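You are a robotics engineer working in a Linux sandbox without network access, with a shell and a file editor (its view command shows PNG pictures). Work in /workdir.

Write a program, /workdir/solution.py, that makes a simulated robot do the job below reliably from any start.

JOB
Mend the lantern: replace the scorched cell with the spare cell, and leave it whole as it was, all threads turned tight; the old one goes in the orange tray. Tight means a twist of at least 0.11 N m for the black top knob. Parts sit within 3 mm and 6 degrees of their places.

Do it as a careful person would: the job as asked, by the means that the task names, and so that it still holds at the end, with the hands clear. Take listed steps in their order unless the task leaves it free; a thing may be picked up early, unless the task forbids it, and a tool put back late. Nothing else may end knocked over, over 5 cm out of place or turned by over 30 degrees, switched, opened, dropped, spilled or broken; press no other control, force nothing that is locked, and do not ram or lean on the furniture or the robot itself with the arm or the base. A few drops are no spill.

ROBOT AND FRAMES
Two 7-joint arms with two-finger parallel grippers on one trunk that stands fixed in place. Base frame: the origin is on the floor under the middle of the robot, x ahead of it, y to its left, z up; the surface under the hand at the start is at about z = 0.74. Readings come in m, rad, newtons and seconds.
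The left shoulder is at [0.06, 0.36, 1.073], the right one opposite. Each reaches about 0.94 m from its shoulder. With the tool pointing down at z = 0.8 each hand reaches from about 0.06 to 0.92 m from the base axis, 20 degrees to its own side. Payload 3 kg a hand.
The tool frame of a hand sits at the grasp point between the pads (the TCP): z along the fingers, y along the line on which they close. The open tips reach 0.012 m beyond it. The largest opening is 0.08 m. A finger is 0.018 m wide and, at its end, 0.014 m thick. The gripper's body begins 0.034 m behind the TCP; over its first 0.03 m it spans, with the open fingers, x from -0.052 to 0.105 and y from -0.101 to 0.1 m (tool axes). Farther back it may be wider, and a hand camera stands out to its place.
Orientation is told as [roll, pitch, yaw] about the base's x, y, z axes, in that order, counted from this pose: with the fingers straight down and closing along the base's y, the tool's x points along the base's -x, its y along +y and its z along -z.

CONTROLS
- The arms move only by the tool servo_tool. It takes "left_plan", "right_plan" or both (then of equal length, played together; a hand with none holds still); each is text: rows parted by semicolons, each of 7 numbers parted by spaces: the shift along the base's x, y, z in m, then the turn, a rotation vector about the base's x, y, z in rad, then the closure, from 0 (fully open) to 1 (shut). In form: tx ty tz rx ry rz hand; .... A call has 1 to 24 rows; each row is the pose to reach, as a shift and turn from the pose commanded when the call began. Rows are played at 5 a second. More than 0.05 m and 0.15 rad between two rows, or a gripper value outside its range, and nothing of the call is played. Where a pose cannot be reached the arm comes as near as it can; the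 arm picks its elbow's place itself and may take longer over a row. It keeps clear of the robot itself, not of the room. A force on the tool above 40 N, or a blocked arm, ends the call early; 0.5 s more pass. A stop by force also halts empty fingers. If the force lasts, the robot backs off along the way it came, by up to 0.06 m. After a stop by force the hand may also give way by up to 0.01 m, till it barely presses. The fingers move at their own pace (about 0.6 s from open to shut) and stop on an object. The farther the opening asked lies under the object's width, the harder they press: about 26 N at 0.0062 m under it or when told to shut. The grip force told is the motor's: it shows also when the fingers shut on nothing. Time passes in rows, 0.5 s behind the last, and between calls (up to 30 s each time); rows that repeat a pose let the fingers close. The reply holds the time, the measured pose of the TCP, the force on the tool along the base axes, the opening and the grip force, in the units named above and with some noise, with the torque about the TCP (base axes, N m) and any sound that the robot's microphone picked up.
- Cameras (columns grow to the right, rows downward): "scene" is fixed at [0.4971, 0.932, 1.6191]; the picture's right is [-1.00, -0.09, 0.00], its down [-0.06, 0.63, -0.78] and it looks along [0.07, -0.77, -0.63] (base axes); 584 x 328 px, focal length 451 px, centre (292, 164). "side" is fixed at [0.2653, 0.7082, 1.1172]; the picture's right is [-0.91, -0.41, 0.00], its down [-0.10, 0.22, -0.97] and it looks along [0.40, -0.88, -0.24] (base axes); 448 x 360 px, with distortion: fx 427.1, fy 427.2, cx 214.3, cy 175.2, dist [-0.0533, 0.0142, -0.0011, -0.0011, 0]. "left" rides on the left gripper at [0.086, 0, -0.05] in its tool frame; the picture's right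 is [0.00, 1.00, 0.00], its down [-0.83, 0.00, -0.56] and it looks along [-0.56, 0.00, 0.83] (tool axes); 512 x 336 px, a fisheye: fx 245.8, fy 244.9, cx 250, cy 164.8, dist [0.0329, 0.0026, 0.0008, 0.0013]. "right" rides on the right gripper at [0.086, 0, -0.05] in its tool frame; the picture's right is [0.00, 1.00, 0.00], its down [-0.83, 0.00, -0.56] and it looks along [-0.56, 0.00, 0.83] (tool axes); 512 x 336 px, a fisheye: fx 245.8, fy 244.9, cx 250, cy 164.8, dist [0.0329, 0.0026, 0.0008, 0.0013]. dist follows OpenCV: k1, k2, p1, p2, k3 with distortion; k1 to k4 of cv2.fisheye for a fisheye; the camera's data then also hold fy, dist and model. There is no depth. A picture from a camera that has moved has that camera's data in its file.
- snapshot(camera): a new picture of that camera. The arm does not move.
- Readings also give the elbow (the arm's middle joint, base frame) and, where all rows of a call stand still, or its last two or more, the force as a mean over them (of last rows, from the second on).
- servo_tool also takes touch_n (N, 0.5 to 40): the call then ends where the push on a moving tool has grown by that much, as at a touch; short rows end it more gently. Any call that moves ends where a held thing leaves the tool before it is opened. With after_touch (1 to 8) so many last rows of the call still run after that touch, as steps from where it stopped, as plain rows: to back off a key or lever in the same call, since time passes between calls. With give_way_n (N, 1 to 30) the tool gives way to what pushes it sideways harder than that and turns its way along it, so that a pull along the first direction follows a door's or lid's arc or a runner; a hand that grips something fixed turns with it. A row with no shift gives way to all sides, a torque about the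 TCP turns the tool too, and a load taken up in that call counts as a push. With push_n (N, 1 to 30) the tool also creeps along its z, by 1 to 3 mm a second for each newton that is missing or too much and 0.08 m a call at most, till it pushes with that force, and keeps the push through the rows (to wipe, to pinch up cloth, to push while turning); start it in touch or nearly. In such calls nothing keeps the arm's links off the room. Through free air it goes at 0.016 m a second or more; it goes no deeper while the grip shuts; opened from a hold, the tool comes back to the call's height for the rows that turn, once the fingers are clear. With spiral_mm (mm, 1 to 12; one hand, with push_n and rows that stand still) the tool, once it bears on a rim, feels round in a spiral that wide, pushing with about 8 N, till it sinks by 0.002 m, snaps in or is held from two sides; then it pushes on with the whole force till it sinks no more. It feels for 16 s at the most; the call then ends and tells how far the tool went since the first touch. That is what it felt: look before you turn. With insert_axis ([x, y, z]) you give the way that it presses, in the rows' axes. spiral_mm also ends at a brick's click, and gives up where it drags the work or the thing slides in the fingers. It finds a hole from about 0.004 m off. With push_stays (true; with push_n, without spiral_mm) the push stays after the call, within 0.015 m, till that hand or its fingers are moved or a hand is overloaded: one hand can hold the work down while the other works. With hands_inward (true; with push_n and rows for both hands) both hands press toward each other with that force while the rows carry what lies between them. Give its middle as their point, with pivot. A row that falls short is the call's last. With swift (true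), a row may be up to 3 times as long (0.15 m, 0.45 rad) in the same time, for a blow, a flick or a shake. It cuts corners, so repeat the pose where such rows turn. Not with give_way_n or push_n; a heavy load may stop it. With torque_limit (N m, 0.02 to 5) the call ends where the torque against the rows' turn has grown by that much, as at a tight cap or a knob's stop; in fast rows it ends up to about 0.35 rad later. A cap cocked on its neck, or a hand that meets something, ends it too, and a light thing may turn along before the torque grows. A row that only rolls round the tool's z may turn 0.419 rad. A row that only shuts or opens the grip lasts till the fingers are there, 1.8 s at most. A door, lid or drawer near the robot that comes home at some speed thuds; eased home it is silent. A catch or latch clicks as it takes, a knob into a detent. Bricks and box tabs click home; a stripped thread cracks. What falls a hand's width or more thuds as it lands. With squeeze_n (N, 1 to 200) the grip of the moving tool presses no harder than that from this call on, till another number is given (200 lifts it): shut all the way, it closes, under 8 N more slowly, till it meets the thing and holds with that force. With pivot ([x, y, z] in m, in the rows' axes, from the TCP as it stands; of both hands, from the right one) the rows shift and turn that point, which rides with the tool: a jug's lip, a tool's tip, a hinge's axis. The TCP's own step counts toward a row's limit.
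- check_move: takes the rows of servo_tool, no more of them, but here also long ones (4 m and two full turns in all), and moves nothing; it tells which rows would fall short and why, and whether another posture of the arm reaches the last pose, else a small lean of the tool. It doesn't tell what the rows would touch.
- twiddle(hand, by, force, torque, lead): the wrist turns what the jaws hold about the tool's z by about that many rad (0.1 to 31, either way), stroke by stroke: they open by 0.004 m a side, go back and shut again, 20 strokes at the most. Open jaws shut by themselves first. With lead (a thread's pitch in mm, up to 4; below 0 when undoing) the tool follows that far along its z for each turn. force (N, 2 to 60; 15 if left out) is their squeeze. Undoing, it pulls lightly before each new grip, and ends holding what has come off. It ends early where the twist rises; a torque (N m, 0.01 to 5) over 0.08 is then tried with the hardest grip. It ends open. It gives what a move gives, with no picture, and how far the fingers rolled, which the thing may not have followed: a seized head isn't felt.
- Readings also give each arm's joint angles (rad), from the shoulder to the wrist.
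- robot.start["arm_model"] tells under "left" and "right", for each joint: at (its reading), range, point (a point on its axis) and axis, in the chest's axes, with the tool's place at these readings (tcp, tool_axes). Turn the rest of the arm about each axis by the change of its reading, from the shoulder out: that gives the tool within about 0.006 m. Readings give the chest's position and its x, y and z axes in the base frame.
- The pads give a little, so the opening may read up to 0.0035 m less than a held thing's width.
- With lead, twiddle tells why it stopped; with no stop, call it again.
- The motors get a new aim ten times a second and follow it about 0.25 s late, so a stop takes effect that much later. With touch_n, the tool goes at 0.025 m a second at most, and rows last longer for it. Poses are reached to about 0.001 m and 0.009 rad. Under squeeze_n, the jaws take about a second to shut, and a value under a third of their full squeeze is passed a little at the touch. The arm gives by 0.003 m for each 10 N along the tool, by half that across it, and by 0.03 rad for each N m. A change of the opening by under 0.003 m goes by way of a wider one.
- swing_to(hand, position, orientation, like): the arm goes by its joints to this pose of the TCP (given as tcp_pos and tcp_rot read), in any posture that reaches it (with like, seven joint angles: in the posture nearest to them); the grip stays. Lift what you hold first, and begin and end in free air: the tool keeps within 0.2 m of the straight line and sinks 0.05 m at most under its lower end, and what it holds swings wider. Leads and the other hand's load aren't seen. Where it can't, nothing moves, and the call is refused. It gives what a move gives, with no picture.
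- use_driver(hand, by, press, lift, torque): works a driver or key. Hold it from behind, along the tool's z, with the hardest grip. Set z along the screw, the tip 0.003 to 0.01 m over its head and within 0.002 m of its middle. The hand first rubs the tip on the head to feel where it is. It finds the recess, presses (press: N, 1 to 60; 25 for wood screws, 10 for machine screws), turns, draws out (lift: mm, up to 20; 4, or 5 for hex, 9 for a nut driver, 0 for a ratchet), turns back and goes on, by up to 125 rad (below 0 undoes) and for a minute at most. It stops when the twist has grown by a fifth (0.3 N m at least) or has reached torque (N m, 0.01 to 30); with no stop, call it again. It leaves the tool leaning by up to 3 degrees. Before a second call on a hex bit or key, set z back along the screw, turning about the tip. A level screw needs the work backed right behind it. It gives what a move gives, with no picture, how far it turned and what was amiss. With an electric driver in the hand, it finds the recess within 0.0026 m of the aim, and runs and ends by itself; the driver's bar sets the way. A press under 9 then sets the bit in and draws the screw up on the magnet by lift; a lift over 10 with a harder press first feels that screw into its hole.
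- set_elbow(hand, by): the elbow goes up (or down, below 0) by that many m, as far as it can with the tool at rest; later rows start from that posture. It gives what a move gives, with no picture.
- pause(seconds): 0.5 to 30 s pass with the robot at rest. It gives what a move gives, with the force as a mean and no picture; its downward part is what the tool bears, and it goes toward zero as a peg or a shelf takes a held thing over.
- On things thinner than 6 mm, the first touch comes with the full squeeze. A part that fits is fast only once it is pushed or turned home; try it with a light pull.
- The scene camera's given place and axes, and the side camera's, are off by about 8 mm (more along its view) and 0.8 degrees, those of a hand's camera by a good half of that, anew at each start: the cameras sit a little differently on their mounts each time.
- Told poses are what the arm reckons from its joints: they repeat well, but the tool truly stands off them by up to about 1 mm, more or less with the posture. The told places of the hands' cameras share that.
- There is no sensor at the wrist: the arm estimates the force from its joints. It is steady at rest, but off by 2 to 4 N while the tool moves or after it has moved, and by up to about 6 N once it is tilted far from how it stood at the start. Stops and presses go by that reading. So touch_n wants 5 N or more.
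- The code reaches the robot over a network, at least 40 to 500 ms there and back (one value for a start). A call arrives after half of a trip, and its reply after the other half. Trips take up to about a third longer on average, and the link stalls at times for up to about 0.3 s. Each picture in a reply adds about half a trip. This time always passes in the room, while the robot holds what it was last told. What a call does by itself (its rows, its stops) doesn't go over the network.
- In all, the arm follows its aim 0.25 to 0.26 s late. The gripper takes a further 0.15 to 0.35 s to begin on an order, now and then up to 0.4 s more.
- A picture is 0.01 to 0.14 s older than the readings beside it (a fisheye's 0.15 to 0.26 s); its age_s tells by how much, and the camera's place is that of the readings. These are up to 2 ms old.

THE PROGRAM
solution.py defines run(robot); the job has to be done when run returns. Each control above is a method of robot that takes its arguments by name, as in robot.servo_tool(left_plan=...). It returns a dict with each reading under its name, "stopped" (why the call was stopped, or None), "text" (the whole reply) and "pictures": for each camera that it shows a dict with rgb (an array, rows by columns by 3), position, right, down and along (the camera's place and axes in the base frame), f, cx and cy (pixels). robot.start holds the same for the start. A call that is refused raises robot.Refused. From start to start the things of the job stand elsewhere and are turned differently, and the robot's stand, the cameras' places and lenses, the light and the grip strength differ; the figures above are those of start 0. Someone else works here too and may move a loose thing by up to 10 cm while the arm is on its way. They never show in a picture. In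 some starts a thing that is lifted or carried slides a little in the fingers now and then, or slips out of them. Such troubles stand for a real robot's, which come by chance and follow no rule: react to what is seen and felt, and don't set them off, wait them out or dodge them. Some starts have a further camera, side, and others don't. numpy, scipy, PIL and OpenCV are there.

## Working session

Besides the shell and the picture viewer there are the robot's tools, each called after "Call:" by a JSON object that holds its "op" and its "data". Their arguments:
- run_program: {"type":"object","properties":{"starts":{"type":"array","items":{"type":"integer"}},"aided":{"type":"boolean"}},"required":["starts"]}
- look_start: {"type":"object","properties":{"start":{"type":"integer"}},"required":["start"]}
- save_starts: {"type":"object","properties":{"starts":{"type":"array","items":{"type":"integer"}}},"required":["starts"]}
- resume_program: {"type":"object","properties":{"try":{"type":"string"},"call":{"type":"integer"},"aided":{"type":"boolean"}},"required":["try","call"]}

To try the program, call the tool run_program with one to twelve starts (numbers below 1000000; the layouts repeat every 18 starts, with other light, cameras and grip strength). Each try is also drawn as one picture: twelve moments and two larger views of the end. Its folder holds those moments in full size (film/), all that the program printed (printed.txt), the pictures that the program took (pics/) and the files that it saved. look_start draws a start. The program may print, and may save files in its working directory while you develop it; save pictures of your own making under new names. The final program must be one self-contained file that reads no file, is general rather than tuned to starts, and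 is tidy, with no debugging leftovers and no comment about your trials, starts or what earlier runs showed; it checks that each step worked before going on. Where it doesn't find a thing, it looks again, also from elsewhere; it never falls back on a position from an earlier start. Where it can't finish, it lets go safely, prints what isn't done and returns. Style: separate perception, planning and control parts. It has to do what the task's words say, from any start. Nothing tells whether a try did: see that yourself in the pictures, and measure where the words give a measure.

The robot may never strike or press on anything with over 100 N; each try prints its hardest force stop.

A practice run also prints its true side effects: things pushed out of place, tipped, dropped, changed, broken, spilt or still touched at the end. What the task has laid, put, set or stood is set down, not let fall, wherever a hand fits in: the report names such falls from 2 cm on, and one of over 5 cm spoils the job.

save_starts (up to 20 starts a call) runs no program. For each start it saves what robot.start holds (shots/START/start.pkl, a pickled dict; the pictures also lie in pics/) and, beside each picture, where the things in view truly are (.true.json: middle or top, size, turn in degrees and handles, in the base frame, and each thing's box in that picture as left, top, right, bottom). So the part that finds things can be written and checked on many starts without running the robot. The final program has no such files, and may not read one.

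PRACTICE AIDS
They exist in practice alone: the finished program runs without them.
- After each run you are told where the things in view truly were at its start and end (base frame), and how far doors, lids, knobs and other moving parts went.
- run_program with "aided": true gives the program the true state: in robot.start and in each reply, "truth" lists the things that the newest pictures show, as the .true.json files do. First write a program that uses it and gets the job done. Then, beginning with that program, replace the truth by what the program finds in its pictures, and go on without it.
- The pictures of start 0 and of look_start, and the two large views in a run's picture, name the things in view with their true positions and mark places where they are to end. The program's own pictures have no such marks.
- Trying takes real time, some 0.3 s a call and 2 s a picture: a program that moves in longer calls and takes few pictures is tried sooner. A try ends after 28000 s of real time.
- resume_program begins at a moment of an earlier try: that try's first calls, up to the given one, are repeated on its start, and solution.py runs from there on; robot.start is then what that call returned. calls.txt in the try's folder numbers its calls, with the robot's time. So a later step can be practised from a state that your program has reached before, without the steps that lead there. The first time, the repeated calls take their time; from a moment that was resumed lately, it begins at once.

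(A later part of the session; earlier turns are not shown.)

```bash
cd /workdir && cat src/e_control.py
```

```text
# ======================================================================================
# Control
# ======================================================================================

ROWS = 23  # in one call, before the repeated last one
HOVER = 0.05
TOUCH = 6  # N
LOOSE = 2.3  # turned this far from tight, the knob runs freely
LIGHT_PRESS, FIRM_PRESS = 0.003, 0.0055  # the arm gives 0.0003 m for each newton
PULL = 0.005
ATTEMPTS = 8
HOPS = 0.0012 * np.array([(0, 0, 0), (1, 0, 0), (-1, 0, 0), (0, 1, 0), (0, -1, 0)])


class Mishap(Exception):
    """A step has gone wrong; it may be tried again."""


class Arm:
    """One arm, with its readings, its camera and what it holds."""

    def __init__(self, robot, side):
        self.robot, self.side = robot, side
        self.hand = Thing('hand', [])
        self.load = None
        self.mount = None  # of the camera, once it is calibrated
        self.closure = 0.0
        self.read(robot.start)

    def read(self, reply):
        position = np.array(reply[self.side + '_tcp_pos'], float)
        axes = Rotation.from_euler('xyz', reply[self.side + '_tcp_rot']).as_matrix() @ FINGERS_DOWN
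        self.hand.put(frame(position, axes))
        self.stance = unwound(self.side, Stance(position, bearing(axes[:, 1]) - math.pi / 2, math.asin(-axes[2, 0])))
        self.width = reply[self.side + '_width']
        self.twist = reply[self.side + '_ft_torque'][2]

    @property
    def hull(self):
        return Hull(self.side, self.width, self.load)

    def look(self):
        picture = self.robot.snapshot(camera=self.side)['pictures'][self.side]
        gripper = Thing('gripper', gripper_solids(self.width))
        gripper.put(self.hand.pose)
        return View(picture, gripper, np.zeros(6) if self.mount is None else self.mount)

    def send(self, tool, rows, **limits):
        plan = '; '.join(' '.join(f'{value:.5f}' for value in (*row, self.closure)) for row in rows)
        try:
            return tool(**{self.side + '_plan': plan}, **limits)
        except self.robot.Refused as refusal:
            raise Mishap(f'a move was refused: {refusal}') from refusal

    def play(self, rows, **limits):
        """Plays rows of a shift and a turn, and tells whether one of the limits ended them."""
        reply = self.send(self.robot.servo_tool, rows, **limits)
        self.read(reply)
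        stopped = reply['stopped'] or ''
        if self.load and (self.width < 0.008 or 'left the tool' in stopped):
            lost, self.load = self.load, None
            lost.forget()
            raise Mishap(f'the {lost.name} has slipped out of the fingers')
        if stopped and not limits:
            raise Mishap(stopped)
        return bool(stopped)

    def rows_through(self, stances):
        rows, turn = [], np.zeros(3)
        for stance in stances:
            short = Rotation.from_matrix(stance.pose[:3, :3] @ self.hand.pose[:3, :3].T).as_rotvec()
            turn = min(short, short - math.tau * unit(short), key=lambda way: np.linalg.norm(way - turn))
            rows.append([*(stance.position - self.stance.position), *turn])
        return rows

    def steps_along(self, path, stride):
        return [step for start, goal in zip([self.stance] + path, path) for step in start.steps_to(goal, stride)]

    def reaches(self, path):
        steps = self.steps_along(path, 0.03)
        chosen = np.unique(np.linspace(0, len(steps) - 1, ROWS + 1).round().astype(int))
        return 'fall short' not in self.send(self.robot.check_move, self.rows_through([steps[i] for i in chosen]))['text']

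    def follow(self, path, stride=0.03):
        steps = self.steps_along(path, stride)
        for first in range(0, len(steps), ROWS):
            leg = steps[first:first + ROWS]
            self.play(self.rows_through(leg + leg[-1:]))
            if np.linalg.norm(self.stance.position - leg[-1].position) > 0.008:
                raise Mishap(f'the {self.side} arm has fallen short')

    def settle(self, goal):
        """Goes to a stance close by, exactly; what counts is the underside of its load."""
        point = self.load.local[:3, 3] if self.load else np.zeros(3)
        self.follow([goal], 0.015)
        for _ in range(3):
            error = carry(goal.pose, point) - carry(self.hand.pose, point)
            if np.linalg.norm(error[:2]) < 0.0004 and abs(error[2]) < 0.001:
                break
            self.play([[*error, 0, 0, 0]])

    def rise(self, distance):
        self.follow([self.stance.shifted(distance * UP)], 0.015)

    def lower(self, height):
        """Goes straight down to a height, and tells whether it touched something on the way."""
        depth = self.stance.position[2] - height
        legs = math.ceil(depth / (ROWS * 0.003))
        for _ in range(legs):
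            shifts = np.linspace(0, depth / legs, math.ceil(depth / legs / 0.003) + 1)[1:]
            if self.play([[0, 0, -shift, 0, 0, 0] for shift in (*shifts, shifts[-1])], touch_n=TOUCH):
                return True
        return False

    def roll(self, angle, press=0.0, rise=0.0):
        """Turns about the upright tool, pressed down by so much meanwhile, and ends so much higher."""
        angles = np.linspace(0, angle, math.ceil(abs(angle) / 0.4) + 1)
        self.play([[0, 0, -press, 0, 0, each] for each in angles] + [[0, 0, rise, 0, 0, angle]])

    def open(self, opening):
        self.closure = 1 - min(opening, 0.08) / 0.08
        self.play([np.zeros(6)])

    def grip(self, part):
        self.open(0)
        if not -0.005 < self.width - part.grip_width < 0.003:
            raise Mishap(f'the fingers have missed the {part.name}')

    def take(self, part):
        """Notes that the part in the fingers now goes with the hand, midway between them."""
        across = self.hand.pose[:3, 1]
        part.put(frame(across * (across @ (self.stance.position - part.grip_point))) @ part.pose, self.hand)
        self.load = part

    def release(self):
        self.load = None
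        if self.closure == 1:
            self.open(max(0.03, self.width + 0.012))


class Mender:
    """Does the job step by step, with one arm at work at a time."""

    def __init__(self, robot):
        self.arms = {side: Arm(robot, side) for side in SHOULDERS}
        self.arm = self.arms['left']
        self.scene = Scene()
        self.planner = Planner(self.scene)
        self.undone = 0.0  # how far the knob is turned from tight
        self.lantern_yaw = None  # as it was found

    def steps(self):
        scene = self.scene
        return [('find the things', self.survey),
                ('take the knob off', partial(self.take_off, scene.knob)),
                ('take the hood off', partial(self.take_off, scene.hood)),
                ('take the lamp deck off', partial(self.take_off, scene.deck)),
                ('tell which cell is scorched', self.identify),
                ('lay the scorched cell in the tray', self.dispose),
                ('put the spare cell in', partial(self.put_in, scene.spare)),
                ('put the lamp deck back', partial(self.put_in, scene.deck)),
                ('put the hood back', partial(self.put_in, scene.hood)),
                ('screw the knob tight', self.screw_on),
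                ('leave the lantern facing as it did', self.straighten),
                ('check the work', self.inspect)]

    def attempt(self, step):
        """Tries a step until it works, each time with an empty hand; tells whether it did."""
        for _ in range(ATTEMPTS):
            try:
                self.empty_hand()
                step()
                return True
            except Mishap as mishap:
                print(f'Trouble: {mishap}.')
        return False

    def empty_hand(self):
        if self.arm.load:
            self.park(self.arm.load, self.arm.side)
        self.arm.release()

    def retire(self):
        """Lets go of what is still held, and takes the hand away."""
        with suppress(Mishap):
            self.empty_hand()
        with suppress(Mishap):
            if self.arm.load:
                self.arm.lower(TABLE)
            self.arm.release()
            self.arm.rise(HOVER)
            self.travel(HOMES[self.arm.side])

    # ---- moving

    def route(self, goal, floor):
        return self.planner.route(self.arm.hull, self.arm.stance, goal, floor)

    def travel(self, goal, floor=CRUISE):
        """Brings the hand over a stance, as near to it as is safe."""
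        self.arm.follow(self.route(goal, floor))

    def use(self, side):
        if side != self.arm.side:
            self.travel(HOMES[self.arm.side])
            self.arm = self.arms[side]

    def approach(self, goals, floor):
        """Brings the hand over the first goal that it can reach, with that goal in view, and returns it."""
        for goal in goals[:30]:
            path = self.route(goal._replace(lean=min(goal.lean, 0.3)), floor)
            if self.arm.reaches(path + [path[-1]._replace(lean=goal.lean), goal]):
                self.arm.follow(path)
                return goal
        raise Mishap(f'the {self.arm.side} arm has no way there')

    def close_in(self, plan, thing, gap=None, opening=None):
        """Brings the hand over the best stance of a plan, and returns that stance.

        It looks at the thing on arrival and, if a gap is given, again from that close.
        """
        floor = CARRY if self.arm.load else CRUISE
        for _ in range(4):
            goal = self.approach(plan(), floor)
            if not self.check(thing):
                continue
            goal = nearest(plan() or [goal], goal)
            if opening:
                self.arm.open(opening)
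            self.travel(goal, floor)
            if gap is None:
                return goal
            if not self.arm.lower(goal.position[2] + gap) and self.check(thing):
                return nearest(plan() or [goal], goal)
        raise Mishap('things are not where they were seen')

    # ---- looking

    def views_from(self, stances):
        for stance in stances:
            path = self.route(stance, CRUISE)
            if self.arm.reaches(path):
                self.arm.follow(path)
                yield self.arm.look()

    def check(self, thing):
        """Measures all that is in view, and tells whether it is where it was; a missing thing is searched for."""
        before = {other: other.middle for other in self.scene.loose}
        view = self.arm.look()
        if self.arm.load:
            fit_held(view, self.scene.things, self.arm.load)
        self.scene.refresh(view)
        if thing and not self.scene.confirm(view, thing):
            self.search(thing)
            return False
        return all(np.linalg.norm(other.middle - was) < 0.012 for other, was in before.items())

    def search(self, thing):
        near = thing.middle if thing.known else self.arm.stance.position
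        for side in [self.arm.side] if self.arm.load else [self.arm.side, other_side(self.arm.side)]:
            self.use(side)
            for view in self.views_from(self.planner.lookouts(side, near)):
                self.scene.refresh(view)
                if self.scene.spot(view, thing):
                    return
        raise Mishap(f'the {thing.name} is not to be seen')

    def locate(self, thing):
        for each in (self.scene.foot, thing):
            if not each.known:
                self.search(each)

    def calibrate(self):
        """Finds the true mount of the working arm's camera, and returns the views that it took."""
        scene = self.scene
        views = list(self.views_from(self.planner.calibration_views(self.arm.side)))
        mount = calibrate(views, scene.things, scene.foot) if len(views) > 3 else None
        if mount is None or sum(likeness(view, scene.things, scene.foot) < SURE for view in views) > 1:
            self.search(scene.foot)
            raise Mishap('the views of the lantern do not agree')
        self.arm.mount = mount
        return views

    def survey(self):
        scene = self.scene
        self.use('right')
        views = list(self.views_from(self.planner.surveys('right')))
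        if not any(scene.spot(view, scene.foot) for view in views):
            self.search(scene.foot)
        self.use('right')
        scene.map = TableMap(views, scene.things)
        close_views = self.calibrate()
        self.lantern_yaw = scene.foot.yaw
        for view in views:
            view.remount(self.arm.mount)
        views += close_views
        for thing in (scene.tray, scene.spare):
            if not any(scene.spot(view, thing) for view in views):
                self.search(thing)
        scene.map = TableMap(views, scene.things)

    def identify(self):
        scene = self.scene
        for view in self.views_from(self.planner.lookouts(self.arm.side, scene.foot.position)):
            if scene.spot(view, scene.foot) and scene.identify(view):
                return
        raise Mishap('no cell looks scorched')

    # ---- taking and setting down

    def reach_round(self, part):
        """Brings the open fingers round a part."""
        if self.arm.mount is None:
            self.calibrate()
        plan = partial(self.planner.grasps, self.arm.side, part)
        grasp = self.close_in(plan, part, HOVER, self.planner.opening(part))
        self.arm.settle(grasp.shifted(HOVER * UP))
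        self.arm.lower(grasp.position[2])
        if self.arm.stance.position[2] > grasp.position[2] + 0.004:
            raise Mishap(f'the fingers have met something over the {part.name}')
        self.arm.settle(grasp)

    def pick(self, part):
        """Lifts a part, and tells whether it has the grip that puts it into the lantern."""
        self.reach_round(part)
        proper = part.upright and abs(self.arm.stance.lean - part.lean) < 0.1
        seated = self.scene.seated(part)
        if seated and part is self.scene.knob:
            self.unscrew()
        else:
            self.arm.grip(part)
            self.arm.take(part)
        if seated:
            self.arm.follow(self.planner.way_out(part, self.arm.stance), 0.015)
        self.arm.follow(self.route(self.arm.stance, CARRY)[-1:], 0.015)
        self.check(None)
        return proper

    def fetch(self, part, side, proper):
        """Ends with the part in that hand and, if asked, in its proper grip; it may be set down on the way."""
        for _ in range(5):
            self.locate(part)
            taker = self.planner.taker(part, side)
            if taker is None:
                self.clear_way(part)
                continue
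            self.use(taker)
            if (self.pick(part) or not proper) and taker == side:
                return
            self.park(part, side)
        raise Mishap(f'the {part.name} is hard to get hold of')

    def clear_way(self, part):
        blocker = self.planner.blocker(part)
        if blocker is None:
            self.search(part)
            raise Mishap(f'no hand can get at the {part.name}')
        self.set_aside(blocker)

    def set_down(self, part, goal):
        """Lowers the held part from over a stance until it bears, lets go, and looks how it has come to rest."""
        self.arm.lower(goal.position[2] - GAP)
        if self.arm.stance.position[2] > goal.position[2] + 0.012:
            raise Mishap(f'something is in the way of the {part.name}')
        part.put(come_to_rest(part))
        self.arm.release()
        self.arm.rise(HOVER)
        self.check(part)

    def park(self, part, taker):
        self.set_down(part, self.close_in(partial(self.planner.parkings, self.arm.side, part, taker), None))

    def set_aside(self, part):
        side = self.planner.lantern_side()
        self.fetch(part, side, proper=False)
        self.park(part, side)

    def take_off(self, part):
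        self.locate(part)
        if self.scene.seated(part):
            self.set_aside(part)
        if self.scene.seated(part):
            raise Mishap(f'the {part.name} is still on the lantern')

    def dispose(self):
        scene, cell = self.scene, self.scene.old
        self.locate(cell)
        if not scene.in_tray(cell):
            self.fetch(cell, self.planner.tray_side(), proper=False)
            self.set_down(cell, self.close_in(partial(self.planner.layings, self.arm.side, cell), scene.tray))
        if not scene.in_tray(cell):
            raise Mishap('the scorched cell has missed the tray')
        cell.put(cell.pose, scene.tray)

    # ---- putting together

    def insert(self, part, rise=0.0):
        """Brings a part down to so much over its seat, feeling for the way where it meets a rim; it stays held."""
        foot, side = self.scene.foot, self.planner.lantern_side()
        self.fetch(part, side, proper=True)
        self.close_in(partial(self.planner.entrances, side, part), foot, 0)
        plan, height = partial(self.planner.seatings, side, part), part.entry + GAP
        for hop in HOPS:
            self.arm.settle(nearest(plan(), self.arm.stance).shifted(height * UP))
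            if not self.check(foot):
                raise Mishap('things are not where they were seen')
            seating = nearest(plan(), self.arm.stance)
            self.arm.settle(seating.shifted(hop + height * UP))
            self.arm.lower(seating.position[2] - GAP)
            height = self.arm.stance.position[2] - seating.position[2]
            if abs(height - rise) < 0.004:
                self.arm.load = None
                self.scene.seat(part, rise)
                return
            height += 0.005
        raise Mishap(f'the {part.name} does not go home')

    def put_in(self, part):
        self.locate(part)
        if not self.scene.seated(part):
            self.insert(part)
            self.arm.release()
            self.arm.rise(HOVER)
            self.check(part)
        if not self.scene.seated(part):
            raise Mishap(f'the {part.name} has not stayed in its seat')

    # ---- turning the knob

    def note_turn(self, angle):
        self.undone += angle
        self.scene.seat(self.scene.knob, THREAD_LEAD * np.clip(self.undone, 0, THREAD_ANGLE))

    def watch_lantern(self):
        """Measures the lantern under the hand, and returns how far it has turned."""
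        scene, before = self.scene, self.scene.foot.yaw
        if not scene.confirm(self.arm.look(), scene.foot):
            scene.foot.forget()
            raise Mishap('the lantern is not where it was seen')
        turn = wrap(scene.foot.yaw - before)
        self.note_turn(-turn)
        return turn

    def grip_knob(self, yaw):
        """Takes a new grip of the knob at a yaw, centred by a view before and after the hand has rolled there."""
        arm, knob = self.arm, self.scene.knob
        if np.linalg.norm(arm.stance.position - knob.grip_point) > 0.006:
            self.reach_round(knob)
        arm.release()
        self.watch_lantern()
        first = knob.grip_point
        arm.roll(yaw - arm.stance.yaw)
        self.watch_lantern()
        arm.settle(Stance((first + knob.grip_point) / 2, yaw))
        try:
            arm.grip(knob)
        except Mishap:
            knob.forget()
            raise

    def stroke(self, angle, press):
        self.arm.roll(angle, press, THREAD_LEAD * angle)
        self.note_turn(angle)

    def comes_off(self):
        """Tries the knob with a short pull; if the lantern does not come along, the knob stays in the hand."""
        arm, knob = self.arm, self.scene.knob
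        arm.take(knob)
        arm.rise(PULL)
        if not self.scene.hangs(arm.look(), PULL):
            return True
        arm.load = None
        self.note_turn(0)
        arm.rise(-PULL)
        return False

    def unscrew(self):
        for _ in range(20):
            self.grip_knob(self.planner.stroke_start(self.arm.side, 1))
            if self.undone < LOOSE:
                self.stroke(LOOSE / 2, FIRM_PRESS)
            else:
                self.stroke(STROKE, LIGHT_PRESS)
            if self.undone > THREAD_ANGLE + 1 and self.comes_off():
                return
        raise Mishap('the knob does not come off')

    def screw_on(self):
        knob = self.scene.knob
        self.locate(knob)
        if not self.scene.seated(knob):
            self.insert(knob, THREAD_LEAD * THREAD_ANGLE)
            self.undone = THREAD_ANGLE
            self.stroke(-3.0, 0)
        for _ in range(12):
            if self.undone > LOOSE + 0.5:
                self.grip_knob(self.planner.stroke_start(self.arm.side, -1))
                self.stroke(-min(STROKE, self.undone - LOOSE), LIGHT_PRESS)
        if not self.tighten():
            self.arm.release()
            self.set_aside(knob)
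            raise Mishap('the knob has not found its thread')
        self.arm.release()

    def tighten(self):
        """Turns the knob in small steps, pressing the lantern on the table, and tells whether it became tight."""
        gauge = TwistGauge()
        for _ in range(8):
            self.grip_knob(self.planner.tightening_start(self.arm.side))
            self.arm.rise(-FIRM_PRESS)
            try:
                for _ in range(round(TIGHTENING_STROKE / NOTCH)):
                    self.stroke(-NOTCH, 0)
                    gauge.add(self.arm.twist, -self.watch_lantern())
                    if gauge.tight:
                        print(f'The knob is tight: it took about {gauge.twist(3):.2f} N m.')
                        return True
            finally:
                self.arm.rise(FIRM_PRESS)
        return False

    def straighten(self):
        """Turns the lantern back, lifted by its knob, if the work has turned it."""
        arm = self.arm
        self.locate(self.scene.knob)
        for _ in range(3):
            turn = np.clip(wrap(self.lantern_yaw - self.scene.foot.yaw), -1, 1)
            if abs(turn) < math.radians(6):
                return
            self.grip_knob(self.planner.tightening_start(arm.side) - TIGHTENING_STROKE / 2)
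            arm.rise(PULL)
            arm.roll(turn)
            arm.rise(-PULL)
            self.note_turn(turn)
            arm.release()
            self.watch_lantern()
        raise Mishap('the lantern does not turn back')

    def inspect(self):
        scene = self.scene
        self.search(scene.hood)
        self.search(scene.knob)
        if not (scene.seated(scene.hood) and scene.seated(scene.knob)):
            raise Mishap('the lantern is not whole')
        self.use(self.planner.tray_side())
        self.search(scene.old)
        self.dispose()


def run(robot):
    mender = Mender(robot)
    steps = mender.steps()
    while steps and mender.attempt(steps[0][1]):
        steps.pop(0)
    mender.retire()
    print('Not done: ' + '; '.join(name for name, _ in steps) + '.' if steps else 'The lantern is mended.')
```

```bash
cd /workdir && cat src/a_geometry.py src/b_models.py
```

```text
"""Mend the lantern: swap its scorched cell for the spare one, and put the old one in the tray.

The file has five parts: geometry, the models of the things, perception, planning and control.
Lengths are in metres, angles in radians, and poses are 4 x 4 matrices in the robot's base frame.
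"""
import itertools
import math
from contextlib import suppress
from functools import cached_property, partial
from typing import NamedTuple

import cv2
import numpy as np
from scipy import ndimage
from scipy.spatial.transform import Rotation

# ======================================================================================
# Geometry
# ======================================================================================

TABLE = 0.74
UP = np.array([0.0, 0.0, 1.0])
FINGERS_DOWN = np.diag([-1.0, 1.0, -1.0])


def wrap(angle):
    return (angle + math.pi) % math.tau - math.pi


def heading(angle):
    return np.array([math.cos(angle), math.sin(angle), 0.0])


def bearing(vector):
    return math.atan2(vector[1], vector[0])


def unit(vectors):
    return vectors / np.maximum(np.linalg.norm(vectors, axis=-1, keepdims=True), 1e-12)


def frame(position=(0, 0, 0), axes=None):
    pose = np.eye(4)
    pose[:3, 3] = position
    if axes is not None:
        pose[:3, :3] = axes
    return pose


def turned(yaw, pitch=0.0):
    return Rotation.from_euler('yz', [pitch, yaw]).as_matrix()


def nudge(twist):
    """The small motion given by three shifts and a rotation vector."""
    return frame(twist[:3], Rotation.from_rotvec(twist[3:6]).as_matrix())


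def carry(pose, points):
    return np.asarray(points) @ pose[:3, :3].T + pose[:3, 3]


def inverse(pose):
    return frame(-pose[:3, :3].T @ pose[:3, 3], pose[:3, :3].T)


def solve(residuals, spread, softness, guess):
    """Improves a guess by robust Gauss-Newton steps; each unknown is expected to be 0 within its spread."""
    spread, guess = np.array(spread, float), guess.copy()
    free = np.flatnonzero(spread)
    prior = spread[free] ** -2
    for _ in range(4):
        error = residuals(guess)
        slopes = np.column_stack([(residuals(guess + 1e-5 * np.eye(len(guess))[i]) - error) / 1e-5 for i in free])
        weight = 0.1 / (softness ** 2 + error ** 2)  # neighbouring residuals repeat each other's errors
        guess[free] -= np.linalg.solve(slopes.T * weight @ slopes + np.diag(prior),
                                       slopes.T @ (weight * error) + prior * guess[free])
    return guess


def slab(origin, rays, low, high):
    """Distances at which rays enter and leave the space between two parallel planes."""
    rays = np.where(np.abs(rays) < 1e-9, 1e-9, rays)
    first, second = (low - origin) / rays, (high - origin) / rays
    return np.minimum(first, second), np.maximum(first, second)


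def line(start, end, spacing):
    """Points along a line, and its direction at each."""
    count = max(1, round(np.linalg.norm(end - start) / spacing))
    points = start + np.outer((np.arange(count) + 0.5) / count, end - start)
    return points, np.tile(unit(end - start), (count, 1))


class Stance(NamedTuple):
    """A pose of a hand whose fingers close level; a positive lean brings its camera side lower."""
    position: np.ndarray
    yaw: float
    lean: float = 0.0

    @property
    def pose(self):
        return frame(self.position, turned(self.yaw, -self.lean) @ FINGERS_DOWN)

    def shifted(self, shift):
        return self._replace(position=self.position + shift)

    def at_height(self, height):
        return self.shifted((height - self.position[2]) * UP)

    def steps_to(self, goal, stride):
        """Evenly spaced stances that lead to the goal."""
        count = max(1, math.ceil(np.linalg.norm(goal.position - self.position) / stride),
                    math.ceil(math.hypot(goal.yaw - self.yaw, goal.lean - self.lean) / 0.12))
        return [Stance(*(a + (b - a) * (step + 1) / count for a, b in zip(self, goal))) for step in range(count)]


class Cylinder:
    """A solid of one colour whose axis runs along z."""

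    def __init__(self, colour, radius, low, high, centre=(0, 0, 0)):
        self.colour, self.radius, self.low, self.high = colour, radius, low, high
        self.centre = np.array(centre, float)

    def hit(self, origin, rays):
        origin = origin - self.centre
        flat = np.maximum(rays[:, 0] ** 2 + rays[:, 1] ** 2, 1e-12)
        middle = -(rays[:, :2] @ origin[:2]) / flat
        square = middle ** 2 - (origin[:2] @ origin[:2] - self.radius ** 2) / flat
        half = np.sqrt(np.maximum(square, 0))
        near, far = slab(origin[2], rays[:, 2], self.low, self.high)
        near, far = np.maximum(near, middle - half), np.minimum(far, middle + half)
        return np.where((square > 0) & (near < far) & (near > 0), near, np.inf)

    def distance(self, points):
        points = points - self.centre
        beside = np.hypot(points[..., 0], points[..., 1]) - self.radius
        beyond = np.maximum(self.low - points[..., 2], points[..., 2] - self.high)
        return np.hypot(np.maximum(beside, 0), np.maximum(beyond, 0))

    def rim(self, height, spacing):
        angles = np.linspace(0, math.tau, max(8, round(math.tau * self.radius / spacing)), endpoint=False)
        outward = np.column_stack([np.cos(angles), np.sin(angles), 0 * angles])
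        return self.centre + self.radius * outward + height * UP, np.cross(UP, outward)

    def outline(self, eye, spacing):
        """The curves that may show as edges from the eye."""
        curves = [self.rim(self.low, spacing), self.rim(self.high, spacing)]
        distance = np.linalg.norm((eye - self.centre)[:2])
        if distance > self.radius:
            for side in (-1, 1):
                angle = bearing(eye - self.centre) + side * math.acos(self.radius / distance)
                foot = self.centre + self.radius * heading(angle)
                curves.append(line(foot + self.low * UP, foot + self.high * UP, spacing))
        return curves

    def skin(self, spacing):
        heights = np.linspace(self.low, self.high, 2 + int((self.high - self.low) / spacing))
        return np.vstack([self.rim(height, spacing)[0] for height in heights] + [self.centre + self.high * UP])


class Box:
    """A solid of one colour between two corners."""

    def __init__(self, colour, corner, opposite):
        self.colour = colour
        self.low, self.high = np.minimum(corner, opposite), np.maximum(corner, opposite)

    def hit(self, origin, rays):
        near, far = slab(origin, rays, self.low, self.high)
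        near, far = near.max(axis=1), far.min(axis=1)
        return np.where((near < far) & (near > 0), near, np.inf)

    def distance(self, points):
        return np.linalg.norm(points - np.clip(points, self.low, self.high), axis=-1)

    def outline(self, eye, spacing):
        corners = np.array(list(itertools.product(*zip(self.low, self.high))))
        return [line(a, b, spacing) for a, b in itertools.combinations(corners, 2) if np.count_nonzero(a - b) == 1]

    def skin(self, spacing):
        return np.vstack([points for points, _ in self.outline(None, spacing)])


# ======================================================================================
# Models of the things
# ======================================================================================

GREEN, WHITE, GREY, DARK, PURPLE, RED, BROWN, ORANGE, BARE, OTHER, HIDDEN = range(11)

FLOOR = 0.014  # height of the foot's inner floor, on which cells and hood stand
SLEEVE_TOP = 0.042
ROD_TOP = 0.131
SLOTS = [0.017 * heading(math.radians(angle)) + FLOOR * UP for angle in (30, 150, 270)]
THREAD_LEAD = 0.001 / math.tau  # the knob's rise for each radian
THREAD_ANGLE = 6.15 * math.tau  # from tight to off
TIGHT = 0.11  # N m
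NOTCH = 0.15  # the knob's last turns are made in steps of this size
TRAY_SIZE = np.array([0.128, 0.098, 0.027])
TRAY_FLOOR = 0.004
CELL_LEAN = math.radians(35)  # a hand that takes a cell leans away from the rod
CAMERA = np.array([0.086, 0, -0.05])  # in the tool frame
GAZE = np.array([-0.56, 0, 0.83])


def good_cell_solids():
    return [Cylinder(PURPLE, 0.009, 0, 0.0539), Cylinder(RED, 0.009, 0.0539, 0.0644),
            Cylinder(WHITE, 0.0066, 0.0644, 0.065)]


def scorched_cell_solids():
    return [Cylinder(BROWN, 0.009, 0, 0.0538), Cylinder(DARK, 0.009, 0.0538, 0.0643)]


def unknown_cell_solids():
    return [Cylinder(HIDDEN, 0.009, 0, 0.065)]


def foot_solids():
    """The lantern's foot with its rod and the sleeves of its cells; the boxes are its handle."""
    sleeves = [Cylinder(DARK, 0.012, 0, SLEEVE_TOP - FLOOR, slot) for slot in SLOTS]
    return [Cylinder(GREEN, 0.0399, 0.0012, 0.0136), Cylinder(GREEN, 0.0367, 0.0136, 0.0217),
            Box(GREEN, (-0.0911, -0.0103, 0.0005), (-0.036, 0.0103, 0.0241)),
            Box(RED, (-0.0621, -0.0049, 0.0241), (-0.0463, 0.0049, 0.0246)),
            Cylinder(WHITE, 0.0028, FLOOR, ROD_TOP)] + sleeves


def hood_solids():
    return [Cylinder(GREEN, 0.0319, 0, 0.0725), Cylinder(GREEN, 0.028, 0.0725, 0.0757),
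            Cylinder(WHITE, 0.0259, 0.0757, 0.1064), Cylinder(GREEN, 0.0263, 0.1064, 0.1097)]


def deck_solids():
    return [Cylinder(GREEN, 0.027, 0, 0.0043), Cylinder(WHITE, 0.0109, 0.0043, 0.0343)]


def knob_solids():
    return [Cylinder(DARK, 0.0086, 0, 0.010), Cylinder(DARK, 0.015, 0.010, 0.0197)]


def tray_solids():
    x, y, height = TRAY_SIZE * (0.5, 0.5, 1)
    walls = [Box(ORANGE, (side * inner[0], side * inner[1], 0), (side * x, side * y, height))
             for side in (-1, 1) for inner in ((x - 0.003, -y), (-x, y - 0.003))]
    return walls + [Box(ORANGE, (-x, -y, 0), (x, y, TRAY_FLOOR))]


def gripper_solids(width):
    """The fingers and the body of a gripper, in the tool frame."""
    solids = [Box(HIDDEN, (-0.032, -0.105, -0.1), (0.032, 0.105, -0.035))]
    for side in (-1, 1):
        for inner, outer, back, front in ((0, 0.0145, -0.010, 0.011), (0.006, 0.021, -0.021, -0.006),
                                          (0.011, 0.028, -0.036, -0.018)):
            solids.append(Box(HIDDEN, (-0.01, side * (width / 2 + inner), back),
                              (0.01, side * (width / 2 + outer), front)))
    return solids


def wrist_solids():
    """The camera with its bracket, and what lies behind the gripper, in the tool frame."""
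    return [Box(HIDDEN, (-0.052, -0.06, -0.11), (0.07, 0.06, -0.044)),
            Box(HIDDEN, (0.032, -0.03, -0.09), (0.07, 0.03, -0.034)),
            Box(HIDDEN, (0.07, -0.03, -0.09), (0.105, 0.03, -0.055)), Cylinder(HIDDEN, 0.058, -0.26, -0.1)]


class Thing:
    """A rigid thing with its origin in the middle of its underside; it may ride on another one."""

    def __init__(self, name, solids, rests=((0, 0),)):
        self.name, self.solids = name, solids
        self.rests = rests  # the (yaw, tilt) pairs in which it is looked for on the table
        self.parent = self.local = None

    def put(self, pose, parent=None):
        self.attach(parent, pose if parent is None else inverse(parent.pose) @ pose)

    def attach(self, parent, local):
        self.parent, self.local = parent, local

    def forget(self):
        self.attach(None, None)

    def rides_on(self, other):
        return self is other or (self.parent is not None and self.parent.rides_on(other))

    def distance(self, points):
        points = carry(inverse(self.pose), points)
        return np.min([solid.distance(points) for solid in self.solids], axis=0)

    @cached_property
    def skin(self):
        """Points all over it, in its own frame."""
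        return np.vstack([solid.skin(0.01) for solid in self.solids])

    @cached_property
    def height(self):
        return self.skin[:, 2].max()

    @property
    def known(self):
        return self.local is not None and (self.parent is None or self.parent.known)

    @property
    def pose(self):
        return self.local if self.parent is None else self.parent.pose @ self.local

    @property
    def position(self):
        return self.pose[:3, 3]

    @property
    def axis(self):
        return self.pose[:3, 2]

    @property
    def yaw(self):
        return bearing(self.pose[:3, 0])

    @property
    def middle(self):
        return self.position + self.axis * self.height / 2

    @property
    def upright(self):
        return self.axis[2] > 0.9

    @property
    def upside_down(self):
        return self.axis[2] < -0.9


class Foot(Thing):
    """The lantern's foot, on which its other pieces ride."""
    HANDLE = np.array(list(itertools.product((-0.087, -0.078, -0.069), (-0.009, 0, 0.009), (0.004, 0.023))))

    def __init__(self):
        super().__init__('lantern', foot_solids(), [(yaw, 0) for yaw in np.arange(8) * math.tau / 8])


class Part(Thing):
    """A round piece of the lantern."""

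    def __init__(self, name, solids, seat, entry, grip_height, lean=0.0, fallen_tilt=math.pi / 2):
        lying = [(yaw, fallen_tilt) for yaw in np.arange(12) * math.tau / 12]
        super().__init__(name, solids, [(0, 0), (0, math.pi)] + lying)
        self.seat = seat  # its place in the frame of the foot
        self.entry = entry  # the height over its seat at which it meets the lantern
        self.grip_height, self.lean = grip_height, lean  # how a hand takes it when it stands
        self.fallen_tilt = fallen_tilt
        self.righting_tilt = math.atan(solids[0].radius / self.height)  # let go with less tilt, it stands

    @property
    def grip_level(self):
        """Where the fingers take it now, along its axis."""
        return 0.004 if self.upside_down else self.grip_height

    @property
    def grip_point(self):
        return self.position + self.grip_level * self.axis

    @property
    def grip_width(self):
        return 2 * max(solid.radius for solid in self.solids
                       if solid.low - 0.01 < self.grip_level < solid.high + 0.01)
```

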